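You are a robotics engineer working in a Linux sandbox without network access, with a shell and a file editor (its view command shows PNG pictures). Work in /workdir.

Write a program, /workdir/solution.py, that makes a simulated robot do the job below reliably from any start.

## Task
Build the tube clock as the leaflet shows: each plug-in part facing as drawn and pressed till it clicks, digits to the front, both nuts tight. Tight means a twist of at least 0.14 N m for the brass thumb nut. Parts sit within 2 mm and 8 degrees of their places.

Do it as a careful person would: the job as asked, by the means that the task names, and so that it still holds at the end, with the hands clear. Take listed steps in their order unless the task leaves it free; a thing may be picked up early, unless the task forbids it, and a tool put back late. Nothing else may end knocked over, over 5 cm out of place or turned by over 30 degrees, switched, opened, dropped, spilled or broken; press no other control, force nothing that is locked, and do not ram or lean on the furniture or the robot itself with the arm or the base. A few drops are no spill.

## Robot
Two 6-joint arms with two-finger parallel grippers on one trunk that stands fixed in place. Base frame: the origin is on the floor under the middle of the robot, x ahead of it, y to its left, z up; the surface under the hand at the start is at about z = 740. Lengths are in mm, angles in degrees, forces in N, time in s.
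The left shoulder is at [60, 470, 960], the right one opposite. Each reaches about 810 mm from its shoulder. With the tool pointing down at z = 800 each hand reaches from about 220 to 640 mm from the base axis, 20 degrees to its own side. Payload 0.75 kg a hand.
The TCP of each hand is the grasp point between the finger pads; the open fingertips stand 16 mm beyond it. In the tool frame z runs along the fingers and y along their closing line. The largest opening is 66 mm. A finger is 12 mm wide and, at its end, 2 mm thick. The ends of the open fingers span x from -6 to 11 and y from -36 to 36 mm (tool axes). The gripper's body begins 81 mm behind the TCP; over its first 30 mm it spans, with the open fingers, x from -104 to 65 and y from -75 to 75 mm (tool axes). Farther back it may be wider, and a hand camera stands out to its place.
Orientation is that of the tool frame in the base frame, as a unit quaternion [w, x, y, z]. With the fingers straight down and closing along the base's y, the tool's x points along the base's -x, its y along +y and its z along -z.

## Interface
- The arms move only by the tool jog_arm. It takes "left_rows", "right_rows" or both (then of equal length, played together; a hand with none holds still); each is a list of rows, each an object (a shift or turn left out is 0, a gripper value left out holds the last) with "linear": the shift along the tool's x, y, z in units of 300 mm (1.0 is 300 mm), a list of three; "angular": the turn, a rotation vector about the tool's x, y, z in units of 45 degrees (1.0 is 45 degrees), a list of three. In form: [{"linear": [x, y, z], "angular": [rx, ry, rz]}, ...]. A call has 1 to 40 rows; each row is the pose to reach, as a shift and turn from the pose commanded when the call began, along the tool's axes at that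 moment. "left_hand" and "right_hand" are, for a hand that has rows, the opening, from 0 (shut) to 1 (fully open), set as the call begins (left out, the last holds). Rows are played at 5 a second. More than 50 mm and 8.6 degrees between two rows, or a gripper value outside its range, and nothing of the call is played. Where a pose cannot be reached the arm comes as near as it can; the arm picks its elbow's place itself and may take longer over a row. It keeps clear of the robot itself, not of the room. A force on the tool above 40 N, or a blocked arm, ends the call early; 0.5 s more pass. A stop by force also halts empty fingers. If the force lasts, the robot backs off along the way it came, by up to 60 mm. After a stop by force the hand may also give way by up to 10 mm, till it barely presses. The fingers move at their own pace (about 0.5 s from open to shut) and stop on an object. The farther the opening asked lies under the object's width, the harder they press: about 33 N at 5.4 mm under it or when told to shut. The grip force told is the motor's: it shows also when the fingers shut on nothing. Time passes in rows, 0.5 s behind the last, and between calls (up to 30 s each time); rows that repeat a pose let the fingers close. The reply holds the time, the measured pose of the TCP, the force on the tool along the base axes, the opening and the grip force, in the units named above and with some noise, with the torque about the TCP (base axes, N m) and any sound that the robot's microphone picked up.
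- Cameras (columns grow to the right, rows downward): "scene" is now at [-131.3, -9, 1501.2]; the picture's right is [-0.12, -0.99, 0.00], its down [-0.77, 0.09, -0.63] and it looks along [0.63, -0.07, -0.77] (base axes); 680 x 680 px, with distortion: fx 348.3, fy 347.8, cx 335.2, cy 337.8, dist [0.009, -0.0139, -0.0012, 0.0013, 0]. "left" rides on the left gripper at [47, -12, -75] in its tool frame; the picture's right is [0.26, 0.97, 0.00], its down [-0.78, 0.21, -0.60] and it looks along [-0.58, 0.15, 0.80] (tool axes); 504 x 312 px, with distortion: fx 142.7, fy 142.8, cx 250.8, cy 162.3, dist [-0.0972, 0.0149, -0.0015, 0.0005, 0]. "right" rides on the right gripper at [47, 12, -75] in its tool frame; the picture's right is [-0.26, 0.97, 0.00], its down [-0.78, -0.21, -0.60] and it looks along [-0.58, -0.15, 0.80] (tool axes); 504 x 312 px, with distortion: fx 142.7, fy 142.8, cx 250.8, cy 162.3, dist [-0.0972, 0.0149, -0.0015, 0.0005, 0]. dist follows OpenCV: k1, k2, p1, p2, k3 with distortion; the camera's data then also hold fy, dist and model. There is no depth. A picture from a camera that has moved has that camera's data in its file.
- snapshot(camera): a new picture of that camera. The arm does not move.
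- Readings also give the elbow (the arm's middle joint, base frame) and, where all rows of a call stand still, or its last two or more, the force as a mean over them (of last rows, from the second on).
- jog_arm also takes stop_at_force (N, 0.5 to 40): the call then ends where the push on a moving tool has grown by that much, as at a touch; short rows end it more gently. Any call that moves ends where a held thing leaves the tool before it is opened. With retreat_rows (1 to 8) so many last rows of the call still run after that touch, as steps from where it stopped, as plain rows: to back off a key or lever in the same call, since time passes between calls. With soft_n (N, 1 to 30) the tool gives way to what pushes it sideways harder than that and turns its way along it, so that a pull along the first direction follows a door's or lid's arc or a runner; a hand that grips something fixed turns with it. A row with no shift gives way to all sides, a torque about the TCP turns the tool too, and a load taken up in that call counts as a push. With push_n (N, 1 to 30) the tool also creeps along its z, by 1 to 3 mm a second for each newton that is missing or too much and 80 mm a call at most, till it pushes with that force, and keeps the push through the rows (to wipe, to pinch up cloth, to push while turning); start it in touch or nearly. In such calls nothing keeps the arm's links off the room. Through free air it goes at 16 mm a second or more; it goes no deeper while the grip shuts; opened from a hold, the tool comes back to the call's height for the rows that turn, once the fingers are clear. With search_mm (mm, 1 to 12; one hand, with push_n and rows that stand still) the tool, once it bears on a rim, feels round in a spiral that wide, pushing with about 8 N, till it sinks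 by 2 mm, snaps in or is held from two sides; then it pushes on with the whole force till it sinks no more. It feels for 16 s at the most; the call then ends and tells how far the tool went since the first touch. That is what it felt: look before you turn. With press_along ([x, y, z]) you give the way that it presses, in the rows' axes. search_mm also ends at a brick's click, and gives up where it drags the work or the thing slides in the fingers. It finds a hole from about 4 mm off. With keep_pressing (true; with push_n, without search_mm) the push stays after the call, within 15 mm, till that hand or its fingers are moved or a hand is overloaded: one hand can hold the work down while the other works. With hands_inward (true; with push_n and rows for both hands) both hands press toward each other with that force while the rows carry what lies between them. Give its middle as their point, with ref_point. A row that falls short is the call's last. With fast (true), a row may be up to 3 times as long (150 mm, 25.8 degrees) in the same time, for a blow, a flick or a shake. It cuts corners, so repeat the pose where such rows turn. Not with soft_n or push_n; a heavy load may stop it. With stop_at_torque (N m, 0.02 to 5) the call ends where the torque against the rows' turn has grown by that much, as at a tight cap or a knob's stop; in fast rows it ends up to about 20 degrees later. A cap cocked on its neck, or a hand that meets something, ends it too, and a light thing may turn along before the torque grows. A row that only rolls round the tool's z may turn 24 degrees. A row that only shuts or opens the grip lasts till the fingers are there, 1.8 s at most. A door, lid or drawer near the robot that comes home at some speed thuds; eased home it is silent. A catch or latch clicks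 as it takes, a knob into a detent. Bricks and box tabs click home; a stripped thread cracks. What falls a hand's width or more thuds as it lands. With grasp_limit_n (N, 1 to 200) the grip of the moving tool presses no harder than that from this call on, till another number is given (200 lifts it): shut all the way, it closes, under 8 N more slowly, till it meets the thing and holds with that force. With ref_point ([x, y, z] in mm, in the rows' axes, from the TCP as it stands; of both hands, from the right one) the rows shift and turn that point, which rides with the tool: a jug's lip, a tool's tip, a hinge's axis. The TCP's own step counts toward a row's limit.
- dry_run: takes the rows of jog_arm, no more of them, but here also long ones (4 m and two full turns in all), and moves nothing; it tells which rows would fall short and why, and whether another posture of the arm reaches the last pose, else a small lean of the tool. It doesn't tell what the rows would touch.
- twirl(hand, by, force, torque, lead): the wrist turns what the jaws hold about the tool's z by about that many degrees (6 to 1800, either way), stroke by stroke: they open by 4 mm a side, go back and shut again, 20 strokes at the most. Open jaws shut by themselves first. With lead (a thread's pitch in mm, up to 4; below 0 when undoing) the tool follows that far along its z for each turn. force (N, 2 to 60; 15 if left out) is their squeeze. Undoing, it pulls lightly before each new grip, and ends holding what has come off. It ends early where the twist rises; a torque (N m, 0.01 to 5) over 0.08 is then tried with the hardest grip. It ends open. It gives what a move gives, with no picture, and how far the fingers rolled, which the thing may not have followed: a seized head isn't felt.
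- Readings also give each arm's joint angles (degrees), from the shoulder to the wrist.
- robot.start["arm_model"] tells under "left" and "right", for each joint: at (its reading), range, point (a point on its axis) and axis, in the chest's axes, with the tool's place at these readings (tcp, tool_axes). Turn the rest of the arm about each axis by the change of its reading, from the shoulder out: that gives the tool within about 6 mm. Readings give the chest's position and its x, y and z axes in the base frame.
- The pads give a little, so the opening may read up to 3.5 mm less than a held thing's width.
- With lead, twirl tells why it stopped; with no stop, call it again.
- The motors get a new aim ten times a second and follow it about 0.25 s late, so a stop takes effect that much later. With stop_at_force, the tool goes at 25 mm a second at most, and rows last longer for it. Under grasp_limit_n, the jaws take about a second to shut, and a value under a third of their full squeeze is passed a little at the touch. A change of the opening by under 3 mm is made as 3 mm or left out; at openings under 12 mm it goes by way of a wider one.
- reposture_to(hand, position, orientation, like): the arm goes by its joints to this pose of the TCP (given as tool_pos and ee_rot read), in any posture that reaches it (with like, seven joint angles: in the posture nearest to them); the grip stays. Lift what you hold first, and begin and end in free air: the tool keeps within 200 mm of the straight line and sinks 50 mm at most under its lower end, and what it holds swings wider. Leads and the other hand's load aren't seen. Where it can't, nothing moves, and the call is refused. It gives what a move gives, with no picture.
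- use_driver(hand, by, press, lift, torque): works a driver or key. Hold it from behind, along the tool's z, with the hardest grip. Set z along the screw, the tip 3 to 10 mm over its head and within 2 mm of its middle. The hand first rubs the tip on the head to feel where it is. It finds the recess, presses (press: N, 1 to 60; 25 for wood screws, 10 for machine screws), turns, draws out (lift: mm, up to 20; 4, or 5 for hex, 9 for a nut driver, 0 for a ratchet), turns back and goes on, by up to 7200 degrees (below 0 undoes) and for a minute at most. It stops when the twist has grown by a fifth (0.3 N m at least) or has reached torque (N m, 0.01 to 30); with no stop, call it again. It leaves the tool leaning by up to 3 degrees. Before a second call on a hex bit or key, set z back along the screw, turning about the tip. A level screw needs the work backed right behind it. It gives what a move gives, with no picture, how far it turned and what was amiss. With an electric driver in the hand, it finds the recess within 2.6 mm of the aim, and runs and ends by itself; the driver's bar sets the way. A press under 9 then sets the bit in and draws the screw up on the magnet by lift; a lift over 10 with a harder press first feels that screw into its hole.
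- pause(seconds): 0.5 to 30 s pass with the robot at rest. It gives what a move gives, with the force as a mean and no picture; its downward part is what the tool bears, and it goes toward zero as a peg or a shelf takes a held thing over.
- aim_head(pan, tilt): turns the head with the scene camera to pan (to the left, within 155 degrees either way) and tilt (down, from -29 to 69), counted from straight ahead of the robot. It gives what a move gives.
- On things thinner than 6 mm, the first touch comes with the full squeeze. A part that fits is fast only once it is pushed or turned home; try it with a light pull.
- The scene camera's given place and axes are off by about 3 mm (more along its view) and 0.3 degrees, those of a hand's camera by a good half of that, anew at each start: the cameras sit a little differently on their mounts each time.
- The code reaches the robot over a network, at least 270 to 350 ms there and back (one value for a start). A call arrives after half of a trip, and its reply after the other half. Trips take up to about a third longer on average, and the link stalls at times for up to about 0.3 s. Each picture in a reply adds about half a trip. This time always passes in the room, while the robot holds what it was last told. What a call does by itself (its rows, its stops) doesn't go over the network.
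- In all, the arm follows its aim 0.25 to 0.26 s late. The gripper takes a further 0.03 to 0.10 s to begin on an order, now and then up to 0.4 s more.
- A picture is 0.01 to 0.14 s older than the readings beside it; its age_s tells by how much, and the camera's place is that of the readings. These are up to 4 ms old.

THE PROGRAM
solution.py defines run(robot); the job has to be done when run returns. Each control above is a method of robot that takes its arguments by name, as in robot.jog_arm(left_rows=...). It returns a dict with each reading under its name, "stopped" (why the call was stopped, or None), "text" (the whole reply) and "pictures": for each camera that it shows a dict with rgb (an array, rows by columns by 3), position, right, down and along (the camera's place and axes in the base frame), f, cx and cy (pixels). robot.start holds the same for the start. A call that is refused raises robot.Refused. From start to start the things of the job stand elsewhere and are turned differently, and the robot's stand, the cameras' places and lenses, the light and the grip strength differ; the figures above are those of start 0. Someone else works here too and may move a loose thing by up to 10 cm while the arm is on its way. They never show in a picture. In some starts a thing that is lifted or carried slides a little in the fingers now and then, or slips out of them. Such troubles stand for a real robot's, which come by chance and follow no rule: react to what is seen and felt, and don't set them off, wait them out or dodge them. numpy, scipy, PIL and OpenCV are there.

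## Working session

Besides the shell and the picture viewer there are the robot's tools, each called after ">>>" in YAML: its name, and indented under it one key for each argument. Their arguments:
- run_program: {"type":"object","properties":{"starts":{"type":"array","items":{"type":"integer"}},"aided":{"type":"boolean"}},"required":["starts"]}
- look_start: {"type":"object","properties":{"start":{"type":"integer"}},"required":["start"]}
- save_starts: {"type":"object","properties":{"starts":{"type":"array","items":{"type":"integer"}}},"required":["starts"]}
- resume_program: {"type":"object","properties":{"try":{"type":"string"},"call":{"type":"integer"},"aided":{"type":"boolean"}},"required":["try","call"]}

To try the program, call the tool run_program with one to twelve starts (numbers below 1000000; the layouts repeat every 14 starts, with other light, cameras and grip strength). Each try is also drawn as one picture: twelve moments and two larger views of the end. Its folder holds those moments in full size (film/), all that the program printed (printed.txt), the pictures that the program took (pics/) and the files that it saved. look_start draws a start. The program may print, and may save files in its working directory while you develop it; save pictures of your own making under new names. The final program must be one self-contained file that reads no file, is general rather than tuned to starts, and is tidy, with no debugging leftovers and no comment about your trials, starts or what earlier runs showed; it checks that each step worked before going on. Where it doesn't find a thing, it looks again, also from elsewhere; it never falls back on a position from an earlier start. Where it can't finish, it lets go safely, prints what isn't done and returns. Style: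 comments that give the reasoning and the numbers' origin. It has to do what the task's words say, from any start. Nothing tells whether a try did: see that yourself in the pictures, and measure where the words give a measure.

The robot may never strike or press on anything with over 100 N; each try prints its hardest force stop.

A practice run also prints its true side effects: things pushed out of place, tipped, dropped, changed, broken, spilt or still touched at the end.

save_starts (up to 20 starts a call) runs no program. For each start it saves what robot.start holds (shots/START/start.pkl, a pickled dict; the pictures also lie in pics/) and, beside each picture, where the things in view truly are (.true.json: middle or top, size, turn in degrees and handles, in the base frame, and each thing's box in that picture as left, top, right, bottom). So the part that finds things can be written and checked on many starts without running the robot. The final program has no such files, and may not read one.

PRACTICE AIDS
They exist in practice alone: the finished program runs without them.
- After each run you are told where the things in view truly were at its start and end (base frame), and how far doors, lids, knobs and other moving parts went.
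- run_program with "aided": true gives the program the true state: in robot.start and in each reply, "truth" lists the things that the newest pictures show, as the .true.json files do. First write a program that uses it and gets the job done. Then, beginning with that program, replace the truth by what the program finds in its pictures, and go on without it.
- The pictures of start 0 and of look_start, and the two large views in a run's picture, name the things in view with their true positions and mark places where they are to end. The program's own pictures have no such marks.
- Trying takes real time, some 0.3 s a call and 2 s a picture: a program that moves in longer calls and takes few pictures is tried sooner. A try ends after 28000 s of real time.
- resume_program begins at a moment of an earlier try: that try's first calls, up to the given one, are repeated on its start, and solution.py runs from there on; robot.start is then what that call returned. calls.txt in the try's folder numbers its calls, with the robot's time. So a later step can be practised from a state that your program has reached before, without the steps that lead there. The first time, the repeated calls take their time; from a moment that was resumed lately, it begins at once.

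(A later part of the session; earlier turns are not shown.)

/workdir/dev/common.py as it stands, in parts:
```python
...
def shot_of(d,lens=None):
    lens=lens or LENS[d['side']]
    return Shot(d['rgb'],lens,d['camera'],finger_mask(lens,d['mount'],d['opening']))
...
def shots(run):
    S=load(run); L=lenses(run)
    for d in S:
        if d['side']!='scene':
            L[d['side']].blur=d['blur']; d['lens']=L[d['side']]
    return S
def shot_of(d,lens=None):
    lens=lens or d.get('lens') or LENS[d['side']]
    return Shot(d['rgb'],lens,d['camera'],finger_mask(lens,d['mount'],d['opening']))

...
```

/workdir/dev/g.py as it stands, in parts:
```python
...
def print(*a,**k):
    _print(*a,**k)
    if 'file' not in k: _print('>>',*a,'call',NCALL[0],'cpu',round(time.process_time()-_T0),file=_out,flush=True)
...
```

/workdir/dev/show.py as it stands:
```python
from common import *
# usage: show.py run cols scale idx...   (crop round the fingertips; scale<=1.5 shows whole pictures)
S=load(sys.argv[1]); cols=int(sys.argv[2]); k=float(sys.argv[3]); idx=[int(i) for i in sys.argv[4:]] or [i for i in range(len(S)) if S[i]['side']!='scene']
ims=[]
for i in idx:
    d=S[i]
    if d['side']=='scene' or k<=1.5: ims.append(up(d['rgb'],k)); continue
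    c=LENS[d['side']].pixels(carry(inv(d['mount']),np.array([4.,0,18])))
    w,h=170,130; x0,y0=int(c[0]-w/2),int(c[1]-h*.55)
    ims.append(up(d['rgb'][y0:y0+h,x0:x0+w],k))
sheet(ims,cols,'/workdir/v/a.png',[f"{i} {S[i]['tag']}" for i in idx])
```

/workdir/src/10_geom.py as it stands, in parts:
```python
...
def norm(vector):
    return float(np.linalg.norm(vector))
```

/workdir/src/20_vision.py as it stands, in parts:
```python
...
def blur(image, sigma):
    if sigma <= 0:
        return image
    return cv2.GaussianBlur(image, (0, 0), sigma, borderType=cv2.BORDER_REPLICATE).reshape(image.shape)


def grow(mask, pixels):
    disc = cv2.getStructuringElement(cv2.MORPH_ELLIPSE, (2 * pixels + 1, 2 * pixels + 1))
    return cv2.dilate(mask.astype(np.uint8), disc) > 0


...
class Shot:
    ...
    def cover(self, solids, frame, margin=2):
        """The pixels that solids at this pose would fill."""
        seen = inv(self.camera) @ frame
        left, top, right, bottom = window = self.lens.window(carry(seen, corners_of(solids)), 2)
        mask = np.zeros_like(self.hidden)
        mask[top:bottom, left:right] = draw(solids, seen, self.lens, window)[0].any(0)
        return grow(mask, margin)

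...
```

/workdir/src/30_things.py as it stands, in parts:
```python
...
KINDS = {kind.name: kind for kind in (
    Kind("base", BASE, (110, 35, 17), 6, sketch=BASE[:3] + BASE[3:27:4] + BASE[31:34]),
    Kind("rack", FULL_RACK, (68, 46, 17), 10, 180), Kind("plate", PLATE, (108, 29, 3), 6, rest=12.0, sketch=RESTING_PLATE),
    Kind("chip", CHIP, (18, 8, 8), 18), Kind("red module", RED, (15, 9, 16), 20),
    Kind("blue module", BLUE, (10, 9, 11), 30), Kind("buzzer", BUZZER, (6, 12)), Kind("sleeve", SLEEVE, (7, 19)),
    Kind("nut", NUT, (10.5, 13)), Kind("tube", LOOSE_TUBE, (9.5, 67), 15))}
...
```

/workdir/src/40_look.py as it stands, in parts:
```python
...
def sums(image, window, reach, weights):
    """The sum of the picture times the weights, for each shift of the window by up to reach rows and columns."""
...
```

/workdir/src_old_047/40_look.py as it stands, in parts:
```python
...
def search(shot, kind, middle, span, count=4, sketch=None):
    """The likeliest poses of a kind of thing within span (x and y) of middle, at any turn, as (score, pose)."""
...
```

```bash
cd /workdir; ls runs | tail -3; cut -c1-240 runs/048_start15/out.txt | head -170
```

```text
047_start23
048_start15
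048_start23
survey #0 base err [-0.6 -1.4 0.0] 0.0 plat [-1.0 -3.6 0.0] -0.0|slee [-3.7 -1.1 0.0]|slee [-0.7 -1.7 0.0]|buzz [-0.1 -2.0 -0.0]|nut [-0.0 -3.3 0.0]|nut [-2.2 -1.4 0.0]|blue [-2.1 -4.4 -0.5] -7.0|red  [1.3 -4.4 0.0] -2.0|chip [-4.0 -0.6 0.0
learn right 7 blur 0.55 mount [-2.4 0.3 2.5] off [-0.5 -0.0 0.0 1.4 0.8 -3.6] stand [0.5 -0.5 0.0] err [-1.8 -0.3 0.0] -0.1
== place_base call 18
  plan base [424.2 -153.3] 173.88 right lean -0 roll -0 w 19 to [300.0 -20.0] leeway 25.73 23.81
   loose #8 base 0.94 moved [-0.2 0.2 -0.1] err [-1.9 -0.1 0.0] -0.2
   loose #9 base 0.88 moved [-0.0 -0.1 -0.0] err [-2.0 -0.2 0.0] -0.2
   gripped #10 0.83 moved [0.1 -0.1 -0.1 -0.3] tip 19.82 err [-1.1 -0.3 0.1] 0.1
   call 28 stopped in row 7 (right hand): the held thing left the tool; the 
>> Trouble: the base is no longer in the hand. call 29 cpu 40
== recover call 29 last shot #10 last scores 0.88 0.83
 line 2395, in build  line 2137, in prepare  line 2160, in place_base  line 1894, in take  line 1552, in check_hold
survey #11 base err [-1.1 -0.4 0.0] 0.1 plat [-2.2 -2.6 0.0] -0.0|slee [-4.9 -0.1 0.0]|slee [-1.9 -0.7 0.0]|buzz [-1.3 -1.0 -0.0]|nut [-1.2 -2.3 0.0]|nut [-3.4 -0.4 0.0]|red  [0.1 -3.4 0.0] -2.0|blue [-3.3 -3.3 -0.5] -7.0|chip [-5.2 0.5 0.0
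== place_base call 33
  plan base [421.9 -153.4] 174.15 right lean -0 roll -0 w 19 to [300.0 -20.0] leeway 26.03 23.81
   loose #12 base 0.94 moved [-0.3 -0.1 -0.3] err [-1.5 -0.5 0.0] -0.2
   loose #13 base 0.88 moved [0.2 0.1 0.0] err [-1.3 -0.3 0.0] -0.1
   gripped #14 0.76 moved [0.1 -0.2 -0.2 -0.1] tip 20.0 err [-1.5 -0.3 0.2] -0.1
   call 47 stopped in row 7 (right hand): the held thing left the tool; the 
>> Trouble: the base is no longer in the hand. call 48 cpu 63
== recover call 48 last shot #14 last scores 0.88 0.76
 line 2395, in build  line 2137, in prepare  line 2160, in place_base  line 1894, in take  line 1552, in check_hold
survey #15 base err [-1.6 -0.2 0.0] 0.2 plat [-2.2 -2.6 0.0] 0.0|slee [-1.9 -0.7 0.0]|slee [-4.9 -0.1 0.0]|buzz [-1.3 -1.0 -0.0]|nut [-1.2 -2.3 0.0]|nut [-3.5 -3.4 0.0]|blue [-3.3 -3.3 -0.5] -7.0|red  [0.1 -3.4 0.0] -2.0|chip [-5.2 0.5 0.0]
== place_base call 52
  plan base [420.4 -155.2] 174.17 right lean -0 roll -0 w 19 to [300.0 -20.0] leeway 26.42 23.81
   loose #16 base 0.93 moved [-0.0 -0.1 -0.2] err [-1.6 -0.4 0.0] -0.0
   loose #17 base 0.88 moved [-0.1 0.0 0.0] err [-1.7 -0.4 0.0] 0.0
   gripped #18 0.79 moved [0.3 -0.1 -0.2 0.1] tip 19.37 err [-1.0 -0.6 0.2] -0.0
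  took base open 17.1 grip 32.7 call 65
   held #19 0.87 moved [0.2 0.2 -0.5 -0.1 -0.3 0.1] err [-2.0 -0.6 0.3] -0.1 tilt 1
   call 67 stopped in row 21 (right hand): the held thing left the tool; th 
>> Trouble: the base is no longer in the hand. call 67 cpu 83
== recover call 67 last shot #19 last scores 0.88 0.79 0.87
 line 2164, in place_base  line 2030, in set_down  line 1537, in go  line 1543, in fly  line 1552, in check_hold
survey #20 base err [-0.4 -0.2 0.0] 0.0 plat [-2.3 -2.6 0.0] 0.0|slee [-1.9 -0.7 0.0]|slee [-4.9 -0.1 0.0]|buzz [-1.3 -1.0 -0.0]|nut [-3.4 -0.4 0.0]|nut [-1.2 -2.3 0.0]|blue [-3.3 -3.3 -0.5] -7.0|red  [0.1 -3.4 0.0] -2.0|chip [-5.2 0.5 0.0]
== place_base call 71
  plan base [335.6 -79.2] -117.98 right lean -0 roll -0 w 19 to [300.0 -20.0] leeway 28.18 23.81
   loose #21 base 0.93 moved [-0.8 -0.5 0.1] err [-1.2 -0.7 0.0] 0.1
   loose #22 base 0.89 moved [-0.2 0.2 0.1] err [-1.4 -0.5 0.0] 0.2
   gripped #23 0.86 moved [0.4 0.0 -0.0 -0.1] tip 18.89 err [-1.5 -0.9 0.0] 0.3
  took base open 17.1 grip 33.5 call 84
   held #24 0.86 moved [-0.1 -0.1 -0.1 0.3 -0.2 0.1] err [-1.7 -0.5 0.5] -0.6
survey #25 base err [-0.3 -0.1 0.0] -0.9 plat [-2.1 -2.6 0.0] 0.0|slee [-1.9 -0.7 0.0]|slee [-4.9 -0.1 0.0]|buzz [-1.3 -1.0 -0.0]|nut [-3.4 -0.4 0.0]|blue [-3.3 -3.3 -0.5] -7.0|nut [-1.2 -2.3 0.0]|red  [0.1 -3.4 0.0] -2.0|chip [-5.2 0.5 0.0
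learn right 10 blur 0.55 mount [-2.4 0.3 2.6] off [-0.6 0.0 -0.1 1.4 0.9 -3.6] stand [0.4 -0.4 0.0] err [-0.6 -0.1 0.0] -0.8
learn left 7 blur 0.55 mount [2.4 0.8 0.7] off [-0.7 -0.1 0.4 3.0 0.7 0.8] stand [0.7 -2.2 0.0] err [-1.6 1.3 0.0] -0.7
== chip call 119
  plan chip [599.5 -301.2] 162.0 right lean 10 roll -0 w 16 to [317.1 38.4] leeway 16.02 17.55
   loose #36 chip 0.93 moved [5.2 -1.2 -3.1] err [-1.3 0.6 0.0] 0.9
   loose #37 chip 0.88 moved [-0.2 0.6 -0.3] err [-1.5 1.2 0.0] 0.5
   table right 0.46 err [-1.8 1.4 0.5] 0.5
   gripped #38 0.89 moved [-0.3 -0.1 0.0 0.9] tip 3.14 err [-1.6 1.1 -0.0] -0.4 tilt 1
  took chip open 14.4 grip 32.6 call 136
   held #39 0.81 err [-1.0 1.7 -1.4] -0.4
   held #40 0.87 err [-1.2 1.5 -1.5] -0.6 tilt 1
  land [0.0 0.0] 2 calls depth 1.02 at [-0.2 0.9]
  land [0.0 0.0] 7 calls depth 2.52 at [0.2 -0.1]
   press 4.0 F [-2.5 -2.3 2.6] moved [-0.1 -0.1 -0.0] z 18.5
   press 10.0 F [1.3 1.4 14.1] moved [0.1 0.1 -0.3] z 18.1
   press 8.0 F [0.4 -1.0 10.8] moved [0.1 -0.0 -0.4] None
   HEARD snap 169
   press 15.0 F [1.5 -2.2 16.9] moved [0.4 -0.0 -1.0] None
>> chip: in place call 171 cpu 141
== red module call 171
  plan red module [533.8 -31.0] 80.0 right lean -20 roll -0 w 18 to [317.2 -14.5] leeway 0.86 4.34
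   loose #42 red module 0.91 moved [-0.2 2.9 2.3] err [-1.5 0.9 0.0] 0.3
  plan red module [533.5 -28.1] 82.29 none
  plan red module [533.5 -28.1] 82.29 right lean 25 roll -0 w 18 to [465.0 -125.0] leeway 2.34 17.62
   loose #43 red module 0.92 moved [-0.0 -0.4 -0.2] err [-1.5 0.5 0.0] 0.1
   loose #44 red module 0.91 moved [0.1 0.1 -0.1] err [-1.5 0.6 0.0] -0.0
   table right 0.85 err [-1.7 -0.2 0.9] -0.0
   gripped #45 0.89 moved [-0.8 -0.0 0.3 -0.1] tip 3.17 err [-1.1 1.6 -0.6] 0.1
  took red module open 17.1 grip 33.6 call 190
  plan red module [465.8 -123.3] 59.73 right lean -0 roll -0 w 18 to [317.2 -14.5] leeway 16.75 16.37
   loose #46 red module 0.95 moved [-1.1 -0.9 0.0] err [-2.3 -0.2 -0.5] -0.3
   loose #47 red module 0.94 moved [1.0 0.8 -0.1] err [-1.4 0.5 -0.5] -0.3
   table right -0.31 err [-1.3 0.6 -0.8] -0.3
   gripped #48 0.96 moved [-0.2 -0.2 -0.0 -0.1] tip 3.43 err [-1.1 1.2 -0.8] -0.3
  took red module open 17.1 grip 33.5 call 210
   held #49 0.76 err [-1.8 0.1 -1.6] 0.4
   held #50 0.73 err [-1.9 0.8 -1.7] -0.0
  land [0.0 0.0] 3 calls depth 1.16 at [-0.3 0.3]
  land [0.0 0.0] 7 calls depth 1.85 at [0.2 0.2]
   press 4.0 F [-0.3 -0.2 2.8] moved [0.1 0.2 -0.4] z 18.8
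   press 10.0 F [-0.7 0.3 13.5] moved [0.0 -0.2 -0.3] z 18.5
   press 8.0 F [0.5 -1.9 9.5] moved [0.0 -1.0 -0.8] None
   HEARD snap 240
   press 15.0 F [1.1 2.3 16.1] moved [0.1 0.3 -0.8] None
>> red module: in place call 242 cpu 151
== blue module call 242
  plan blue module [733.4 -294.9] 60.0 none
  plan blue module [733.4 -294.9] 60.0 right lean 45 roll -0 w 20 to [515.0 -275.0] leeway 0.85 21.48
   loose #52 blue module 0.93 moved [4.4 2.5 5.4] err [-0.2 0.6 -0.5] -1.6
   loose #53 blue module 0.80 moved [0.5 0.4 0.7] err [0.3 1.0 -0.5] -0.9
   table right 1.13 err [-1.9 1.7 0.6] -0.9
   gripped #54 0.65 moved [-2.2 -0.0 1.9 -1.4] tip 3.03 err [1.0 1.2 -0.2] -13.0 tilt 1
  took blue module open 19.2 grip 33.1 call 258
  plan blue module [518.0 -273.8] 30.07 right lean 5 roll -0 w 18 to [318.2 -56.7] leeway 25.89 16.32
   loose #55 blue module 0.91 moved [-0.4 2.4 11.9] err [-1.4 1.5 -0.5] -1.0
   loose #56 blue module 0.90 moved [-0.2 0.2 0.6] err [-1.7 1.7 -0.5] -0.5
  plan blue module [517.3 -271.3] 42.53 right lean 5 roll -0 w 18 to [318.2 -56.7] leeway 25.71 16.32
   loose #57 blue module 0.94 moved [-0.3 0.3 0.1] err [-2.0 2.1 -0.5] -0.3
   loose #58 blue module 0.92 moved [0.3 -0.4 -0.1] err [-1.6 1.7 -0.5] -0.5
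   table right 0.0 err [-1.6 1.7 -0.5] -0.5
   gripped #59 0.94 moved [0.4 -0.2 -0.0 -0.0] tip 4.01 err [-1.4 0.9 -0.5] -0.4
  took blue module open 17.1 grip 32.5 call 286
   held #60 0.66 err [-1.4 0.3 -1.7] -0.1
   held #61 0.51 err [-2.4 0.1 -2.0] -0.5
  land [0.0 0.0] 2 calls depth 1.18 at [0.8 -0.3]
  land [0.0 0.0] 6 calls depth 2.37 at [0.3 -0.4]
   press 4.0 F [-1.4 -1.1 3.8] moved [0.0 0.0 -0.0] z 18.6
   press 10.0 F [1.1 1.9 13.0] moved [0.0 0.1 -0.2] z 18.4
   press 8.0 F [0.4 0.4 11.1] moved [-0.0 -0.1 -0.1] None
   HEARD snap 314
   press 15.0 F [1.7 2.9 18.6] moved [0.2 -0.2 -1.2] None
>> blue module: in place call 316 cpu 161
== buzzer call 316
  plan buzzer [460.4 -71.6] 0.0 right lean 5 roll -0 w 12 to [318.3 -85.9] leeway 14.01 33.48
   loose #63 buzzer 0.98 moved [0.9 0.0 0.0] err [-1.7 0.4 -0.0]
   loose #64 buzzer 0.97 moved [-0.2 0.2 0.0] err [-1.9 0.6 -0.0]
   table right -0.25 err [-1.8 0.7 -0.3]
   gripped #65 0.98 moved [-1.2 -0.2 0.1 0.0] tip 5.0 err [-0.5 1.2 -0.3]
  took buzzer open 10.5 grip 33.1 call 334
   held #66 0.9 err [-1.1 0.8 -1.0]
   held #67 0.94 err [-1.1 1.6 -1.2]
  land [0.0 0.0] 2 calls depth 1.46 at [0.3 0.5]
  land [0.0 0.0] 5 calls depth 1.85 at [-0.0 -0.3]
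   press 4.0 F [1.1 1.4 5.1] moved [0.2 0.2 0.0] z 19.1
   press 10.0 F [-1.3 -0.1 11.2] moved [-0.2 -0.3 -0.2] z 18.9
   press 8.0 F [-1.1 -1.7 11.3] moved [-0.4 -0.1 -0.2] None
   HEARD snap 361
   press 15.0 F [0.7 0.5 16.2] moved [-0.3 -0.3 -1.2] None
>> buzzer: in place call 363 cpu 165
== sleeve call 363
  plan sleeve [311.8 -240.3] 0.0 right lean -0 roll -0 w 14 to [305.5 -114.4] leeway 27.52 35.81
   loose #69 sleeve 0.98 moved [1.6 0.2 -0.0] err [-1.7 0.9 0.0]
   loose #70 sleeve 0.98 moved [-0.2 -0.0 0.0] err [-1.9 0.9 0.0]
   call 372 stopped in row 10 (right hand): the force on the tool changed by 
>> Trouble: the right hand has met something. call 372 cpu 166
== recover call 372 last shot #70 last scores 0.98 0.98 0.98
 line 1888, in take  line 1930, in close_on  line 1921, in feel_table  line 1002, in move  line 965, in follow
survey #71 base err [-1.7 0.8 0.0] -1.0 plat [-3.5 -1.3 0.0] 0.0|slee [-6.2 1.3 0.0]|nut [-4.7 1.0 0.0]|nut [-2.5 -0.9 0.0]|slee [-3.2 0.7 0.0] rack 
== sleeve call 376
  examined #74 sleeve [564.2 -165.0] err [-1.8 1.0 0.0]
  lies #74 sle 0.98 0.98 0.96 | fal 0.36 0.56 0.72
  plan sleeve [564.2 -165.0] -0.0 right lean 15 roll -0 w 14 to [304.3 81.8] leeway 16.11 14.77
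   loose #75 sleeve 0.98 moved [0.1 0.2 0.0] err [-1.7 1.2 0.0]
   loose #76 sleeve 0.97 moved [0.0 -0.3 0.0] err [-1.7 0.9 0.0]
   table right 0.11 err [-1.7 0.9 0.1]
   gripped #77 0.93 moved [-0.6 -0.1 0.2 -0.0] tip 8.81 err [-1.0 0.9 0.1]
  took sleeve open 12.9 grip 33.2 call 399
   held #78 0.98 err [-1.3 1.2 -1.1]
   held #79 0.94 err [-0.9 1.8 -1.3]
  land [0.0 0.0] 4 calls depth 3.82 at [-0.7 -1.3]
  lower 6.5 depth 8.01 F [1.7 2.8 -0.4]
   held #80 0.95 err [-0.8 0.9 -1.6]
  lower 31.0 depth 31.73 F [0.4 0.3 -0.7]
>> sleeve: in place call 418 cpu 176
== sleeve call 418
  examined #83 sleeve [313.0 -240.4] err [-2.0 0.6 0.0]
  lies #83 sle 0.98 0.97 0.97 | fal 0.38 0.65 0.60
  plan sleeve [313.0 -240.4] 0.0 right lean -0 roll -0 w 14 to [305.0 -113.7] leeway 27.65 35.77
   loose #84 sleeve 0.98 moved [0.1 0.4 0.0] err [-1.8 1.0 0.0]
   loose #85 sleeve 0.96 moved [-0.1 0.2 0.0] err [-1.9 1.2 0.0]
   call 433 stopped in row 10 (right hand): the force on the tool changed by 
>> Trouble: the right hand has met something. call 433 cpu 179
== recover call 433 last shot #85 last scores 0.97 0.97 0.97
 line 1888, in take  line 1930, in close_on  line 1921, in feel_table  line 1002, in move  line 965, in follow
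survey #86 base err [-1.4 1.2 0.0] -0.4 plat [-3.4 -1.2 0.0] 0.0|nut [-4.7 1.0 0.0]|nut [-2.5 -0.9 0.0]|slee [-3.2 0.7 0.0] rack 
== sleeve call 437
  examined #89 sleeve [313.1 -240.0] err [-1.9 1.0 0.0]
  lies #89 sle 0.97 0.97 0.97 | fal 0.29 0.68 0.60
```

```bash
cd /workdir; sed -n 170,260p runs/048_start15/out.txt | cut -c1-220; ls runs/048_start15 | head -40; sed -n '370,374p;431,434p' runs/048_start15/calls.txt | cut -c1-600
```

```text
  lies #89 sle 0.97 0.97 0.97 | fal 0.29 0.68 0.60
  plan sleeve [313.1 -240.0] 0.0 right lean -0 roll -0 w 14 to [304.0 -112.8] leeway 27.44 35.8
   loose #90 sleeve 0.97 moved [0.4 -0.1 -0.0] err [-1.5 0.9 0.0]
   loose #91 sleeve 0.97 moved [0.1 0.3 -0.0] err [-1.4 1.2 0.0]
   call 450 stopped in row 11 (right hand): the force on the tool changed by 
>> Trouble: the right hand has met something. call 450 cpu 188
== recover call 450 last shot #91 last scores 0.97 0.97 0.97
 line 1888, in take  line 1930, in close_on  line 1921, in feel_table  line 1002, in move  line 965, in follow
survey #92 base err [-1.4 1.3 0.0] -0.4 plat [-3.5 -1.2 0.0] 0.0|nut [-2.5 -0.9 0.0]|nut [-4.7 1.0 -0.0]|slee [133.5 -325.8 0.0] rack 
== sleeve call 454
  lies #95 sle 0.00 0.00 0.00 | fal 0.12 0.00 0.00
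>> Trouble: no sleeve lies there. call 461 cpu 195
== recover call 461 last shot #95 last scores 0.01 0.33 0.27 0.33
 line 2177, in fetch  line 2168, in check_lie  line 2078, in stand_up  line 2528, in _ex2  line 1722, in examine
survey #96 base err [-1.4 1.2 0.0] -0.4 plat [-3.5 -1.2 0.0] 0.0|nut [-4.7 1.0 0.0]|nut [-2.5 -0.9 0.0]|slee [141.0 -309.7 0.0] rack 
== sleeve call 465
  lies #99 sle 0.00 0.00 0.00 | fal 0.00 0.00 0.00
>> Trouble: no sleeve lies there. call 472 cpu 202
== recover call 472 last shot #99 last scores 0.36 0.13 0.13 0.25
 line 2177, in fetch  line 2168, in check_lie  line 2078, in stand_up  line 2528, in _ex2  line 1722, in examine
survey #100 base err [-1.4 1.3 0.0] -0.4 plat [-3.5 -1.3 0.0] 0.0|nut [-2.5 -0.9 0.0]|nut [-4.7 1.0 0.0]|slee [464.9 -325.6 0.0] rack 
== sleeve call 476
  lies #103 sle 0.00 0.00 0.00 | fal 0.00 0.00 0.00
>> Trouble: no sleeve lies there. call 483 cpu 210
== recover call 483 last shot #103 last scores 0.67 0.80 0.79 0.73
 line 2177, in fetch  line 2168, in check_lie  line 2078, in stand_up  line 2528, in _ex2  line 1722, in examine
survey #104 base err [-1.4 1.2 0.0] -0.4 plat [-3.4 -1.3 0.0] 0.0|nut [-2.5 -0.9 0.0]|nut [-4.7 1.0 0.0]|slee [147.9 -312.8 -0.0] rack 
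== sleeve call 487
  lies #107 sle 0.06 0.00 0.00 | fal 0.00 0.00 0.00
>> Trouble: no sleeve lies there. call 494 cpu 216
== recover call 494 last shot #107 last scores 0.12 0.25 0.36 0.43
 line 2177, in fetch  line 2168, in check_lie  line 2078, in stand_up  line 2528, in _ex2  line 1722, in examine
survey #108 base err [-1.4 1.3 0.0] -0.4 plat [-3.5 -1.3 0.0] 0.0|nut [-2.5 -0.9 0.0]|nut [-4.7 1.0 -0.0]|slee [25.4 29.0 0.0] rack 
== sleeve call 498
  lies #111 sle 0.00 0.00 0.00 | fal 0.00 0.35 0.44
>> Trouble: no sleeve lies there. call 505 cpu 222
== recover call 505 last shot #111 last scores 0.39 0.44 0.82 0.82
 line 2177, in fetch  line 2168, in check_lie  line 2078, in stand_up  line 2528, in _ex2  line 1722, in examine
survey #112 base err [-1.4 1.3 0.0] -0.4 plat [-3.5 -1.3 0.0] -0.0|nut [-2.5 -0.9 0.0]|nut [-4.7 1.0 0.0]|slee [-30.9 -33.5 0.0] rack 
== sleeve call 509
  examined #115 sleeve [311.7 -246.2] err [-3.3 -5.2 0.0]
  lies #115 sle 0.98 0.99 0.98 | fal 0.68 0.84 0.30
  plan sleeve [311.7 -246.2] 0.0 right lean -0 roll -0 w 14 to [304.0 -112.8] leeway 25.9 35.96
   loose #116 sleeve 0.93 moved [1.0 6.3 -0.0] err [-2.3 1.1 0.0]
   loose #117 sleeve 0.91 moved [0.5 -0.2 -0.0] err [-1.8 1.0 0.0]
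   call 523 stopped in row 11 (right hand): the force on the tool changed by 
>> Trouble: the right hand has met something. call 523 cpu 231
== recover call 523 last shot #117 last scores 0.96 0.96 0.96
 line 1888, in take  line 1930, in close_on  line 1921, in feel_table  line 1002, in move  line 965, in follow
survey #118 base err [-1.4 1.2 0.0] -0.4 plat [-3.5 -1.2 0.0] 0.1|nut [-4.7 1.0 0.0]|nut [-2.5 -0.9 0.0]|slee [33.9 -50.9 0.0] rack 
== sleeve call 527
  lies #121 sle 0.00 0.00 0.00 | fal 0.00 0.00 0.00
>> Trouble: no sleeve lies there. call 534 cpu 237
== recover call 534 last shot #121 last scores -0.55 -0.73 -1.93 -0.95
 line 2177, in fetch  line 2168, in check_lie  line 2078, in stand_up  line 2528, in _ex2  line 1722, in examine
survey #122 base err [-1.4 1.2 0.0] -0.3 plat [-3.5 -1.3 0.0] -0.0|nut [-2.5 -0.9 0.0]|nut [-4.7 1.0 0.0]|slee [-5.3 -55.0 0.0] rack 
== sleeve call 538
  lies #125 sle 0.00 0.00 0.00 | fal 0.00 0.00 0.00
>> Trouble: no sleeve lies there. call 545 cpu 244
== recover call 545 last shot #125 last scores -1.18 -0.81 -3.07 -2.17
 line 2177, in fetch  line 2168, in check_lie  line 2078, in stand_up  line 2528, in _ex2  line 1722, in examine
survey #126 base err [-1.4 1.2 0.0] -0.3 plat [-3.5 -1.3 0.0] -0.1|nut [-4.7 1.0 0.0]|nut [-2.5 -0.9 0.0]|slee [-4.6 37.6 0.0] rack 
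== sleeve call 549
  lies #129 sle 0.00 0.00 0.97 | fal 0.29 0.11 0.87
>> Trouble: no sleeve lies there. call 556 cpu 252
== recover call 556 last shot #129 last scores 0.11 0.86 0.53 0.86
 line 2177, in fetch  line 2168, in check_lie  line 2078, in stand_up  line 2528, in _ex2  line 1722, in examine
survey #130 base err [-1.4 1.2 0.0] -0.4 plat [-3.6 -1.3 0.0] -0.0|nut [-4.7 1.0 0.0]|nut [-2.5 -0.9 0.0]|slee [-7.4 -39.8 0.0] rack 
== sleeve call 560
  examined #133 sleeve [312.0 -249.6] err [-3.0 -8.6 0.0]
  lies #133 sle 0.97 0.99 0.97 | fal 0.54 0.91 0.41
  plan sleeve [312.0 -249.6] 0.0 right lean -0 roll -0 w 14 to [304.0 -112.8] leeway 25.56 35.74
   loose #134 sleeve 0.97 moved [1.2 9.7 -0.0] err [-1.8 1.0 0.0]
   loose #135 sleeve 0.94 moved [-0.2 -0.2 -0.0] err [-1.9 0.9 0.0]
   call 573 stopped in row 11 (right hand): the force on the tool changed by 
>> Trouble: the right hand has met something. call 573 cpu 260
== recover call 573 last shot #135 last scores 0.98 0.98 0.98
 line 1888, in take  line 1930, in close_on  line 1921, in feel_table  line 1002, in move  line 965, in follow
>> Not done: 1 x sleeve, 1 x plate, 2 x nut, 6 x tube. call 576 cpu 260
calls.txt
film
film.png
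lenses.pkl
log.pkl
moves.pkl
out.txt
pics
printed.txt
solution.py
state119.pkl
state171.pkl
state18.pkl
state242.pkl
state29.pkl
state3.pkl
state316.pkl
state33.pkl
state363.pkl
state372.pkl
state376.pkl
state418.pkl
state433.pkl
state437.pkl
state450.pkl
state454.pkl
state461.pkl
state465.pkl
state472.pkl
state476.pkl
state48.pkl
state483.pkl
state487.pkl
state494.pkl
state498.pkl
state505.pkl
state509.pkl
state52.pkl
state523.pkl
state527.pkl
370 912.3 s jog_arm
371 914.0 s jog_arm
372 917.0 s jog_arm
373 918.7 s jog_arm
374 921.9 s jog_arm
431 1051.2 s snapshot
432 1053.2 s jog_arm
433 1056.3 s jog_arm
434 1058.0 s jog_arm
```

```bash
cd /workdir; grep -h "stopped" runs/*/out.txt | sed 's/call [0-9]* //; s/row [0-9]*/row N/' | cut -c1-200 | sort | uniq -c | sort -rn | head -20; grep -rh "changed by" runs/*/printed.txt runs/*/calls.txt | head -5 | cut -c1-400
```

```text
     43    stopped in row N (right hand): the force on the tool passed its  
     17    stopped in row N (left hand): the torque grew by the amount ask 
     16    stopped in row N (right hand): the torque grew by the amount as 
     10    stopped in row N (right hand): the torque grew by the amount asked; the commanded pose is 
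      8    stopped in row N (right hand): the force on the tool changed by 
      7    stopped in row N (left hand): the torque grew by the amount asked; the commanded pose is  
      6    stopped in row N (left hand): the torque grew by the amount asked; the commanded pose is n 
      4    stopped in row N (right hand): the torque grew by the amount ask 
      4    stopped in row N (right hand): the held thing left the tool; the 
      4    jog_arm stopped in row N (right hand): it sank and bears again, or is held from two sides; the commanded pose is now the measured one []
      2 stopped in row N (right hand): it sank and bears again, or is held from two sides; the commanded pose is now the measured one
      2    stopped in row N (left hand): the held thing left the tool; the 
      2    stopped in row N (left hand): the force on the tool changed by a 
      2    jog_arm stopped in row N (right hand): the force on the tool passed its limit at 46 N (the readings are from after the stop); the commanded pose is now the measured one []
      1 stopped: the grip shut on nothing
      1 stop14 stopped in row N (left hand): the torque grew by the amount asked; the commanded pose is now the measured one j6 -138.23 T -0.130 ([(779.0, 115.0), (780.0, -83.0)], [-94.0])
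      1 stop 378.9 [316.3, -29.1, 777.2] [0.015, 0.717, -0.697, 0.02] [-0.6, -1.5, 2.5] stopped in row N (right hand): the force on the tool changed by as much as was asked; the commanded pose now lies on the
      1 stop 0.18 stopped in row N (right hand): the torque grew by the amount asked; the commanded pose is now the measured one j6 110.31 T -0.020 ([(779.0, 116.0), (779.0, -69.0)], [-92.0])
      1 stop 0.18 stopped in row N (left hand): the torque grew by the amount asked; the commanded pose is now the measured one j6 -159.84 T -0.030 ([(779.0, 114.0), (779.0, -88.0)], [-95.0])
      1 stop 0.15 stopped in row N (right hand): the torque grew by the amount asked; the commanded pose is now the measured one j6 105.69 T -0.050 ([(779.0, 118.0), (779.0, -68.0)], [-92.0])
```

```bash
cd /workdir/dev; export OMP_NUM_THREADS=1; python show.py 048_start23 4 3 24 25 26 27 28 29 31 33
```

```text
(no output)
```

View /workdir/v/a.png

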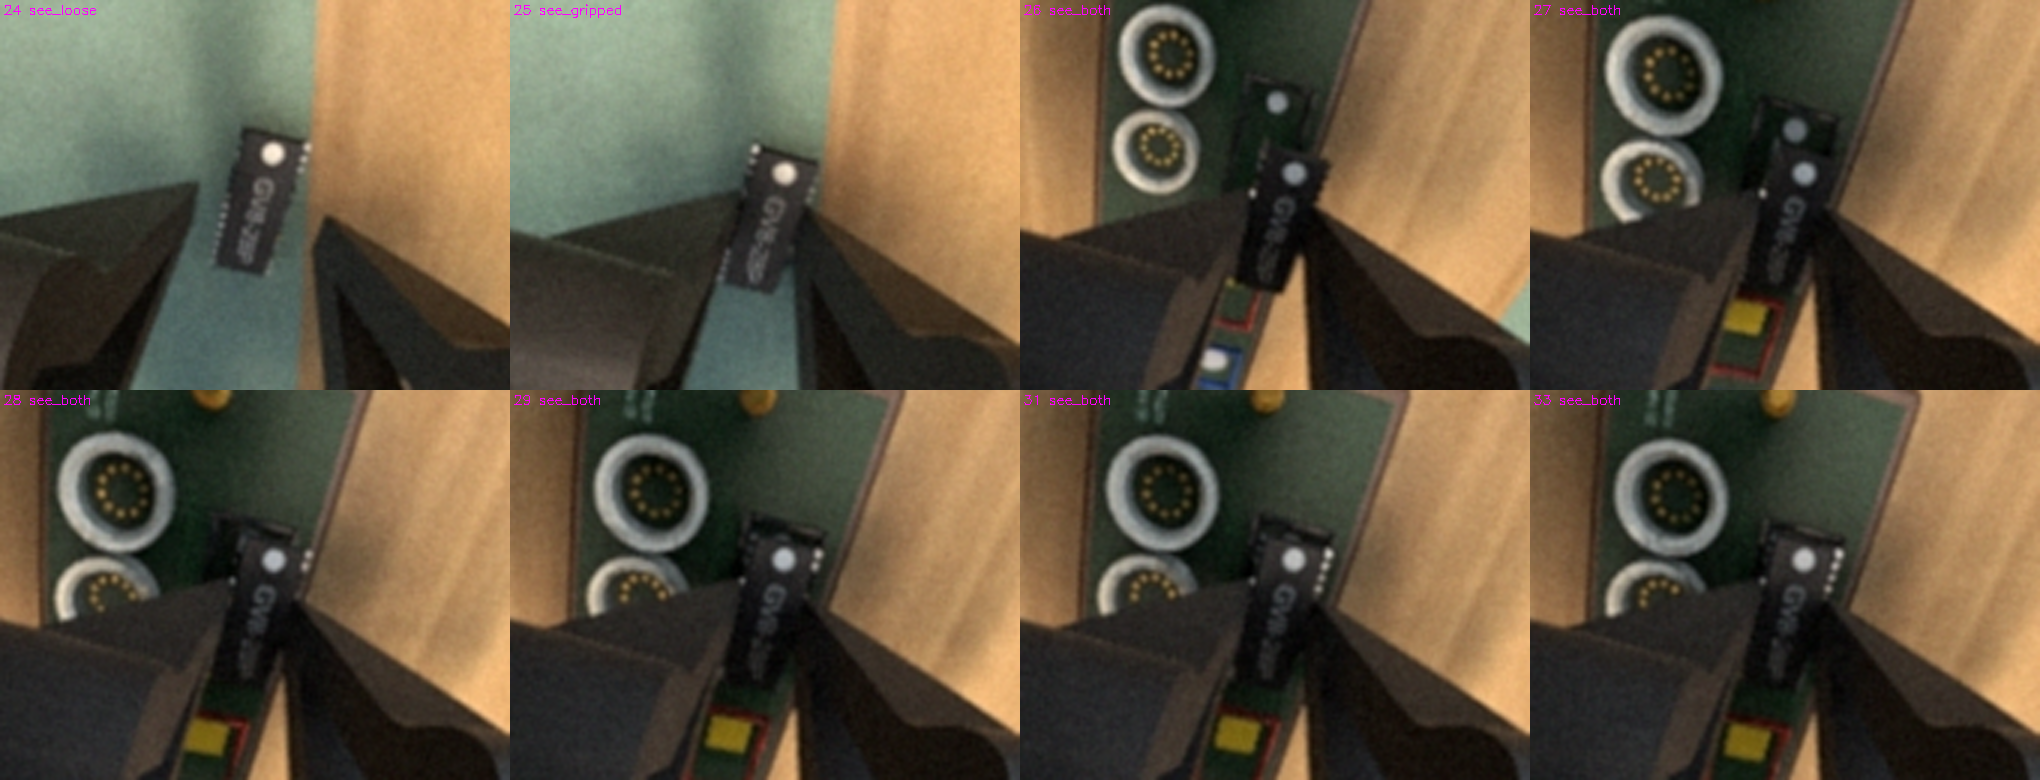

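```bash
cd /workdir; grep -c "took base" runs/0[34]*/out.txt | grep -v ":0" | tr '\n' ' ' | sed 's/runs\///g; s/\/out.txt//g'; echo; grep -H "no longer in\|left the tool" runs/*/out.txt | cut -c1-150; cat dev/view.py | head -40
```

```text
032_start1:1 032_start2:1 032_start3:1 032_start4:1 032_start5:1 032_start6:1 033_start1:1 033_start2:1 033_start3:1 033_start5:1 033_start6:1 033_start7:1 033_start8:1 033_start9:1 039_start3:1 039_start7:1 041_start2:1 041_start5:1 043_start14:1 043_start15:1 043_start16:1 043_start18:1 043_start19:2 043_start20:1 043_start21:1 043_start22:1 043_start23:1 043_start24:1 043_start25:1 048_start15:2 048_start23:1 
runs/032_start1/out.txt:>> Trying again: the red module is no longer in the hand. call 121 cpu 101
runs/032_start3/out.txt:>> Trying again: the blue module is no longer in the hand. call 193 cpu 95
runs/032_start6/out.txt:>> Trying again: the red module is no longer in the hand. call 142 cpu 91
runs/032_start6/out.txt:>> Trying again: the red module is no longer in the hand. call 162 cpu 100
runs/032_start6/out.txt:>> Trying again: the blue module is no longer in the hand. call 224 cpu 115
runs/032_start6/out.txt:>> Trying again: the blue module is no longer in the hand. call 246 cpu 122
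runs/032_start6/out.txt:>> Trying again: the blue module is no longer in the hand. call 273 cpu 129
runs/039_start3/out.txt:   call 30 stopped in row 5 (left hand): the held thing left the tool; the commanded pose is now the  
runs/039_start3/out.txt:  File "solution.py", line 1642, in place_base   File "solution.py", line 1570, in set_down   File "solution.py", line 1372, i
runs/043_start19/out.txt:   call 33 stopped in row 9 (right hand): the held thing left the tool; the 
runs/043_start19/out.txt:>> Trouble: the base is no longer in the hand. call 33 cpu 29
runs/043_start19/out.txt:   call 388 stopped in row 5 (right hand): the held thing left the tool; the 
runs/043_start19/out.txt:>> Trouble: the nut is no longer in the hand. call 388 cpu 125
runs/043_start20/out.txt:   call 66 stopped in row 11 (left hand): the held thing left the tool; the 
runs/043_start20/out.txt:>> Trouble: the base is no longer in the hand. call 66 cpu 33
runs/048_start15/out.txt:   call 28 stopped in row 7 (right hand): the held thing left the tool; the 
runs/048_start15/out.txt:>> Trouble: the base is no longer in the hand. call 29 cpu 40
runs/048_start15/out.txt:   call 47 stopped in row 7 (right hand): the held thing left the tool; the 
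runs/048_start15/out.txt:>> Trouble: the base is no longer in the hand. call 48 cpu 63
runs/048_start15/out.txt:   call 67 stopped in row 21 (right hand): the held thing left the tool; th 
runs/048_start15/out.txt:>> Trouble: the base is no longer in the hand. call 67 cpu 83
runs/048_start23/out.txt:   call 229 stopped in row 11 (left hand): the held thing left the tool; the 
runs/048_start23/out.txt:>> Trouble: the chip is no longer in the hand. call 229 cpu 78
import sys; sys.path.insert(0,'/workdir/dev')
import numpy as np, cv2, pickle
from PIL import Image, ImageDraw
def load(run):
    import glob
    d=glob.glob(f'/workdir/runs/{run}*')[0]
    S=pickle.load(open(d+'/log.pkl','rb'))
    if S and 'rgb' not in S[0]:
        import os
        F=sorted([f for f in glob.glob(d+'/pics/*.png') if not os.path.basename(f).startswith('000')],key=lambda f:int(os.path.basename(f).split('_')[0]))
        if len(F)!=len(S): print('pics',len(F),'log',len(S))
        S=[Lazy(s,file=f) for s,f in zip(S,F[len(F)-len(S):] if len(F)-len(S) in (1,3) and 0 else F)]
    return S
class Lazy(dict):
    def __missing__(self,k):
        if k=='rgb': return np.array(Image.open(self['file']).convert('RGB'))
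        raise KeyError(k)
def sheet(ims,cols,fn,labels=None):
    w=max(i.shape[1] for i in ims); h=max(i.shape[0] for i in ims); rows=-(-len(ims)//cols)
    W=np.zeros((rows*h,cols*w,3),np.uint8)
    for k,i in enumerate(ims):
        i=np.ascontiguousarray(np.clip(i,0,255).astype(np.uint8))
        if i.ndim==2: i=np.dstack([i]*3)
        if labels: cv2.putText(i,str(labels[k]),(3,14),0,.45,(255,0,255),1)
        W[k//cols*h:k//cols*h+i.shape[0],k%cols*w:k%cols*w+i.shape[1]]=i
    Image.fromarray(W).save(fn)
def up(im,k): return cv2.resize(im,None,fx=k,fy=k,interpolation=cv2.INTER_CUBIC)
```

```bash
cd /workdir; grep -H "held #.*moved" runs/04[0-3]*/out.txt | grep -v "plate" | awk '{print}' | sed 's/runs\///; s/\/out.txt:  //' | python3 -c "
import sys,re
for l in sys.stdin:
    m=re.search(r'moved \[([^\]]*)\]',l); v=list(map(float,m.group(1).split()))
    if max(map(abs,v[:3]))>1.2 or max(map(abs,v[3:]))>2.5: print(l.rstrip()[:130])
" | head -70
```

```text
041_start2 held #68 0.89 moved [2.2 -2.5 -1.3 3.0 0.5 5.2] err [1.2 2.2 -0.5] 0.3
041_start2 held #89 0.64 moved [-0.6 -0.2 -1.1 0.1 -2.9 -0.1] err [2.0 2.6 1.2] tilt 1
041_start2 held #90 0.63 moved [0.6 0.2 1.1 -0.1 2.9 0.1] err [0.9 3.2 -0.1] tilt 3
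041_start2 held #113 0.81 moved [3.6 -1.3 0.0 0.7 3.9 -0.1] err [-0.1 3.7 -0.7] -0.5 tilt 1
041_start2 held #115 0.64 moved [-4.3 1.0 0.7 -0.5 -4.3 0.3] err [1.5 2.8 -0.4] -0.7 tilt 4
041_start2 held #124 0.79 moved [3.8 -1.1 -0.8 0.6 3.7 -0.2] err [0.1 4.3 0.5] -2.4
041_start2 held #125 0.66 moved [2.0 -0.5 0.2 0.3 2.4 -0.1] err [0.5 4.4 -0.2] -1.7 tilt 3
041_start2 held #128 0.75 moved [-1.1 0.6 2.2 -0.3 0.3 0.2] err [0.4 2.7 -1.8] -2.3 tilt 4
041_start2 held #146 0.73 moved [2.2 -1.2 0.3 0.7 2.9 -0.2] err [0.6 3.0 -1.6] -1.4 tilt 1
041_start2 held #155 0.82 moved [6.1 -1.2 -1.1 0.6 6.5 -0.3] err [-0.2 4.8 -0.5] -2.3 tilt 1
041_start5 held #69 0.81 moved [-0.6 -0.1 -1.3 0.1 -2.7 -0.1] err [5.4 1.9 1.0] tilt 1
041_start5 held #72 0.88 moved [0.9 0.3 1.0 -0.1 2.6 0.1] err [5.9 1.8 -0.1] tilt 1
041_start5 held #85 0.79 moved [-0.7 -0.2 -0.9 0.1 -4.1 0.0] err [7.4 2.4 0.4]
041_start5 held #86 0.83 moved [0.7 0.2 0.9 -0.1 4.1 -0.0] err [7.5 2.2 -0.3]
041_start5 held #107 0.74 moved [4.4 -1.0 0.8 0.5 5.7 -0.1] err [5.7 2.0 -0.6] -2.0
041_start5 held #108 0.75 moved [1.1 0.2 -1.3 -0.1 0.1 -0.1] err [5.4 2.7 0.3] -1.0 tilt 5
041_start5 held #133 0.7 moved [0.4 -0.1 1.6 0.0 0.3 -0.0] err [6.9 1.9 -0.1] -0.8
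041_start5 held #134 0.63 moved [-0.4 0.1 -1.6 -0.0 -0.3 0.0] err [6.5 2.0 1.7] -1.2 tilt 1
041_start5 held #153 0.76 moved [2.1 0.1 -1.7 -0.0 2.4 -0.1] err [5.7 1.4 -0.1] 2.2 tilt 1
043_start14 held #60 0.76 moved [1.8 -0.1 -0.4 0.0 2.9 0.0] err [4.8 1.0 -0.7] tilt 12
043_start15 held #79 0.84 moved [1.5 0.7 -1.7 0.1 -1.6 -0.3] err [-3.0 1.5 -0.0] 0.3 tilt 2
043_start17 held #76 0.77 moved [-1.5 -0.2 0.8 0.0 -2.9 -0.1] err [4.5 3.5 -0.4]
043_start18 held #51 0.71 moved [0.4 0.0 1.8 -0.1 1.3 0.0] err [1.2 1.1 -0.6] 0.7 tilt 1
043_start18 held #75 0.89 moved [1.4 -0.1 -1.9 -0.0 0.8 -0.3] err [2.1 0.7 -0.4] 0.3
043_start19 held #31 0.86 moved [0.4 -0.2 1.8 0.1 2.3 -0.0] err [2.6 0.6 -0.4] -0.5 tilt 1
043_start19 held #66 0.81 moved [0.9 -0.5 -1.6 0.2 -0.1 0.0] err [3.9 1.7 -0.7] -0.6 tilt 1
043_start19 held #68 0.9 moved [-0.5 0.4 -1.7 -2.5 -1.3 0.4] err [4.4 1.5 -0.5] -0.1 tilt 3
043_start20 held #44 0.72 moved [-0.2 0.2 2.1 -0.1 -2.0 0.1] err [-2.5 1.7 -0.2] 0.2
043_start21 held #75 0.79 moved [-0.6 -0.4 -1.1 0.1 -3.4 -0.1] err [-3.0 0.1 1.2] tilt 1
043_start21 held #77 0.85 moved [0.5 0.5 1.3 -0.1 3.3 0.1] err [-3.3 0.3 0.1]
043_start23 held #27 0.74 moved [-0.6 -0.6 -0.2 0.2 -2.9 -0.0] err [-0.9 2.0 1.3] 0.7
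043_start24 held #92 0.64 moved [-0.6 -0.4 -1.9 0.1 -2.9 -0.1] err [2.4 3.3 1.2] tilt 1
```

```bash
cd /workdir/dev; export OMP_NUM_THREADS=1; cat > v1.py <<'E'
from common import *
def drift(before,after,mask,reach=3):
    rows,cols=np.nonzero(mask); win=(cols.min(),rows.min(),cols.max()+1,rows.max()+1); part=np.s_[win[1]:win[3],win[0]:win[2]]
    m=mask.astype(np.float32)
    best=[]
    def det(im):
        g=blur(np.log(im+25),0.6); return g-blur(g,2.5)
    A=det(before); B=det(after); w=m[part]
    a=A[part]; a=(a-(a*w[...,None]).sum((0,1))/w.sum())*w[...,None]
    num=sums(B,win,reach,a); en=sums((B**2).sum(-1),win,reach,w)
    s=num/np.sqrt(en*(a**2).sum()+1e-9)
    s=cv2.resize(s,None,fx=9,fy=9,interpolation=cv2.INTER_CUBIC); r,c=np.unravel_index(s.argmax(),s.shape)
    return s.max(),(np.array([c,r])-(np.array(s.shape)-1)/2)/9
for run in sys.argv[1:]:
    S=shots(run); last=None; out={}
    for i,d in enumerate(S):
        if d['tag']=='see_gripped': last=d; name=d['held'][0]; key=(i,name)
        elif d['tag']=='see_both' and last is not None and d['held'] and name not in('base','plate'):
            sh=shot_of(last); sh.camera=last['mount']
            hold=d['held'][1] if key not in out else hold
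            mask=~grow(~(sh.cover(KINDS[name].visible,hold,0)&~sh.hidden),1 if name=='tube' else 2)
            if mask.sum()<10: out.setdefault(key,[]).append('none'); continue
            s,v=drift(last['rgb'].astype(np.float32),d['rgb'].astype(np.float32),mask)
            out.setdefault(key,[]).append('%.2f/%.1f'%(s,norm(v)))
    print(run,' | '.join(f"{k[0]}{k[1][:3]} "+' '.join(v[:4]) for k,v in out.items()))
E
timeout 500 python v1.py 048_start23 043_start14 043_start18 043_start19 043_start20 043_start21 043_start24 043_start23
```

```text
048_start23 25chi 0.83/0.4 0.87/0.2 0.79/0.6 0.73/0.7
043_start14 25chi 0.83/0.2 0.87/0.2 | 31red 0.73/0.5 0.70/0.2 | 37blu 0.96/0.1 0.95/0.2 | 43buz 0.95/0.4 0.91/0.4 | 49sle 0.95/0.2 0.96/0.2 0.94/0.3 | 55sle 0.92/0.1 0.91/0.2 0.91/0.2 0.90/0.2 | 72nut 0.66/0.2 0.69/0.2 0.76/0.2 | 86nut 0.67/0.0 0.65/0.0 0.74/0.3 | 109tub 0.63/0.2 0.60/0.2 0.75/0.5 | 118tub 0.66/0.2 0.64/0.4 0.81/0.6 | 127tub 0.75/0.5 0.77/0.4 0.87/0.4 | 136tub 0.65/0.5 0.68/0.3 0.74/0.2 | 145tub 0.55/0.4 0.57/0.4 0.68/0.4 | 154tub 0.65/0.5 0.74/0.5 0.70/0.4
043_start18 25chi 0.92/0.0 0.89/0.1 | 31red 0.91/0.2 0.90/0.2 | 37blu 0.81/0.9 0.85/0.9 0.82/0.8 0.82/0.8 | 50blu 0.83/1.7 0.81/1.7 | 56buz 0.82/0.6 0.79/0.7 | 61sle 0.78/0.6 0.78/0.6 0.79/0.6 | 67sle 0.89/0.2 0.86/0.2 0.88/0.4 0.86/0.2 | 81nut 0.89/0.2 0.92/0.1 0.95/0.4 | 98nut 0.83/0.1 0.87/0.0 0.92/0.2 | 121tub 0.61/0.5 0.64/0.5 0.75/0.6 | 130tub 0.41/0.3 0.40/0.5 0.61/0.9 | 139tub 0.41/0.5 0.41/0.5 0.64/1.5 | 148tub 0.35/0.5 0.29/0.8 0.60/3.4 | 157tub 0.63/0.6 0.64/0.6 0.74/0.7 | 166tub 0.60/0.3 0.63/0.5 0.59/0.6
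043_start19 30chi 0.91/1.7 0.88/1.6 | 36red 0.83/0.6 0.82/0.6 | 42blu 0.86/0.2 0.80/0.3 | 48buz 0.94/0.4 0.91/0.6 | 53sle 0.93/0.2 0.93/0.1 0.92/0.2 | 59sle 0.61/0.6 0.59/0.6 0.50/0.4 | 80nut 0.89/0.0 0.92/0.0 0.93/0.0 0.97/0.2
043_start20 29chi 0.89/0.1 0.89/0.2 | 35red 0.71/0.4 0.70/0.4 | 43blu 0.83/1.6 0.81/1.6
043_start21 25chi 0.93/0.1 0.90/0.2 | 31red 0.76/0.2 0.70/0.3 | 37blu 0.94/0.4 0.97/0.4 | 46buz 0.96/0.6 0.92/0.6 | 52sle 0.94/0.3 0.95/0.4 0.96/0.4 | 61sle 0.87/0.2 0.86/0.2 0.87/0.2 | 74nut 0.73/0.2 0.76/0.2 0.84/0.5 | 88nut 0.79/0.2 0.75/0.3 0.81/0.3 | 111tub 0.69/0.1 0.67/0.1 0.78/0.4 | 120tub 0.73/0.2 0.73/0.4 0.79/0.7 | 129tub 0.55/0.2 0.51/0.2 0.52/0.5 | 138tub 0.79/0.0 0.71/0.0 0.68/0.6 | 147tub 0.66/0.5 0.67/0.4 0.67/0.6 | 156tub 0.66/0.2 0.76/0.4 0.80/0.4
043_start24 25chi 0.89/0.2 0.86/0.2 | 31red 0.66/0.6 0.63/0.6 | 37blu 0.77/0.7 0.74/0.7 | 45buz 0.85/0.5 0.75/0.5 | 52buz 0.95/0.4 0.95/0.4 | 58sle 0.88/0.2 0.86/0.4 0.83/0.2 | 64sle 0.81/0.6 0.80/0.6 0.84/0.6 | 77nut 0.85/0.1 0.88/0.1 0.95/0.0 | 91nut 0.82/0.2 0.83/0.1 0.92/0.4 | 114tub 0.61/0.2 0.62/0.6 0.82/0.5 | 123tub 0.63/0.3 0.64/0.5 0.73/0.4 | 133tub 0.70/0.2 0.67/0.2 0.79/0.2 | 142tub 0.62/0.2 0.70/0.6 0.78/0.6 | 151tub 0.67/0.3 0.66/0.5 0.74/0.6 | 160tub 0.62/0.2 0.71/0.3 0.75/0.6
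043_start23 25chi 0.87/0.7 0.88/0.6 | 31red 0.70/0.6 0.65/0.6 | 41blu 0.92/0.6 0.85/0.7 | 47buz 0.97/0.6 0.97/0.4 | 54buz 0.93/0.0 0.96/0.4 0.95/0.2 0.96/0.4 | 67buz 0.88/0.6 0.88/0.7 | 73sle 0.87/0.4 0.91/0.4 0.89/0.5 | 79sle 0.84/0.2 0.88/0.3 0.87/0.2 0.89/0.3 | 93nut 0.89/0.0 0.90/0.2 0.95/0.2 | 110nut 0.86/0.2 0.91/0.2 0.89/0.1 0.89/0.2 | 135tub 0.60/0.3 0.53/0.2 0.66/0.5 | 144tub 0.58/0.3 0.61/0.4 0.78/0.6 | 153tub 0.61/0.5 0.57/0.4 0.72/0.5 | 163tub 0.62/0.4 0.62/0.6 0.68/0.6 | 172tub 0.67/0.3 0.73/0.4 0.72/0.7 | 181tub 0.58/0.2 0.62/0.3 0.65/0.4 0.68/0.4
```

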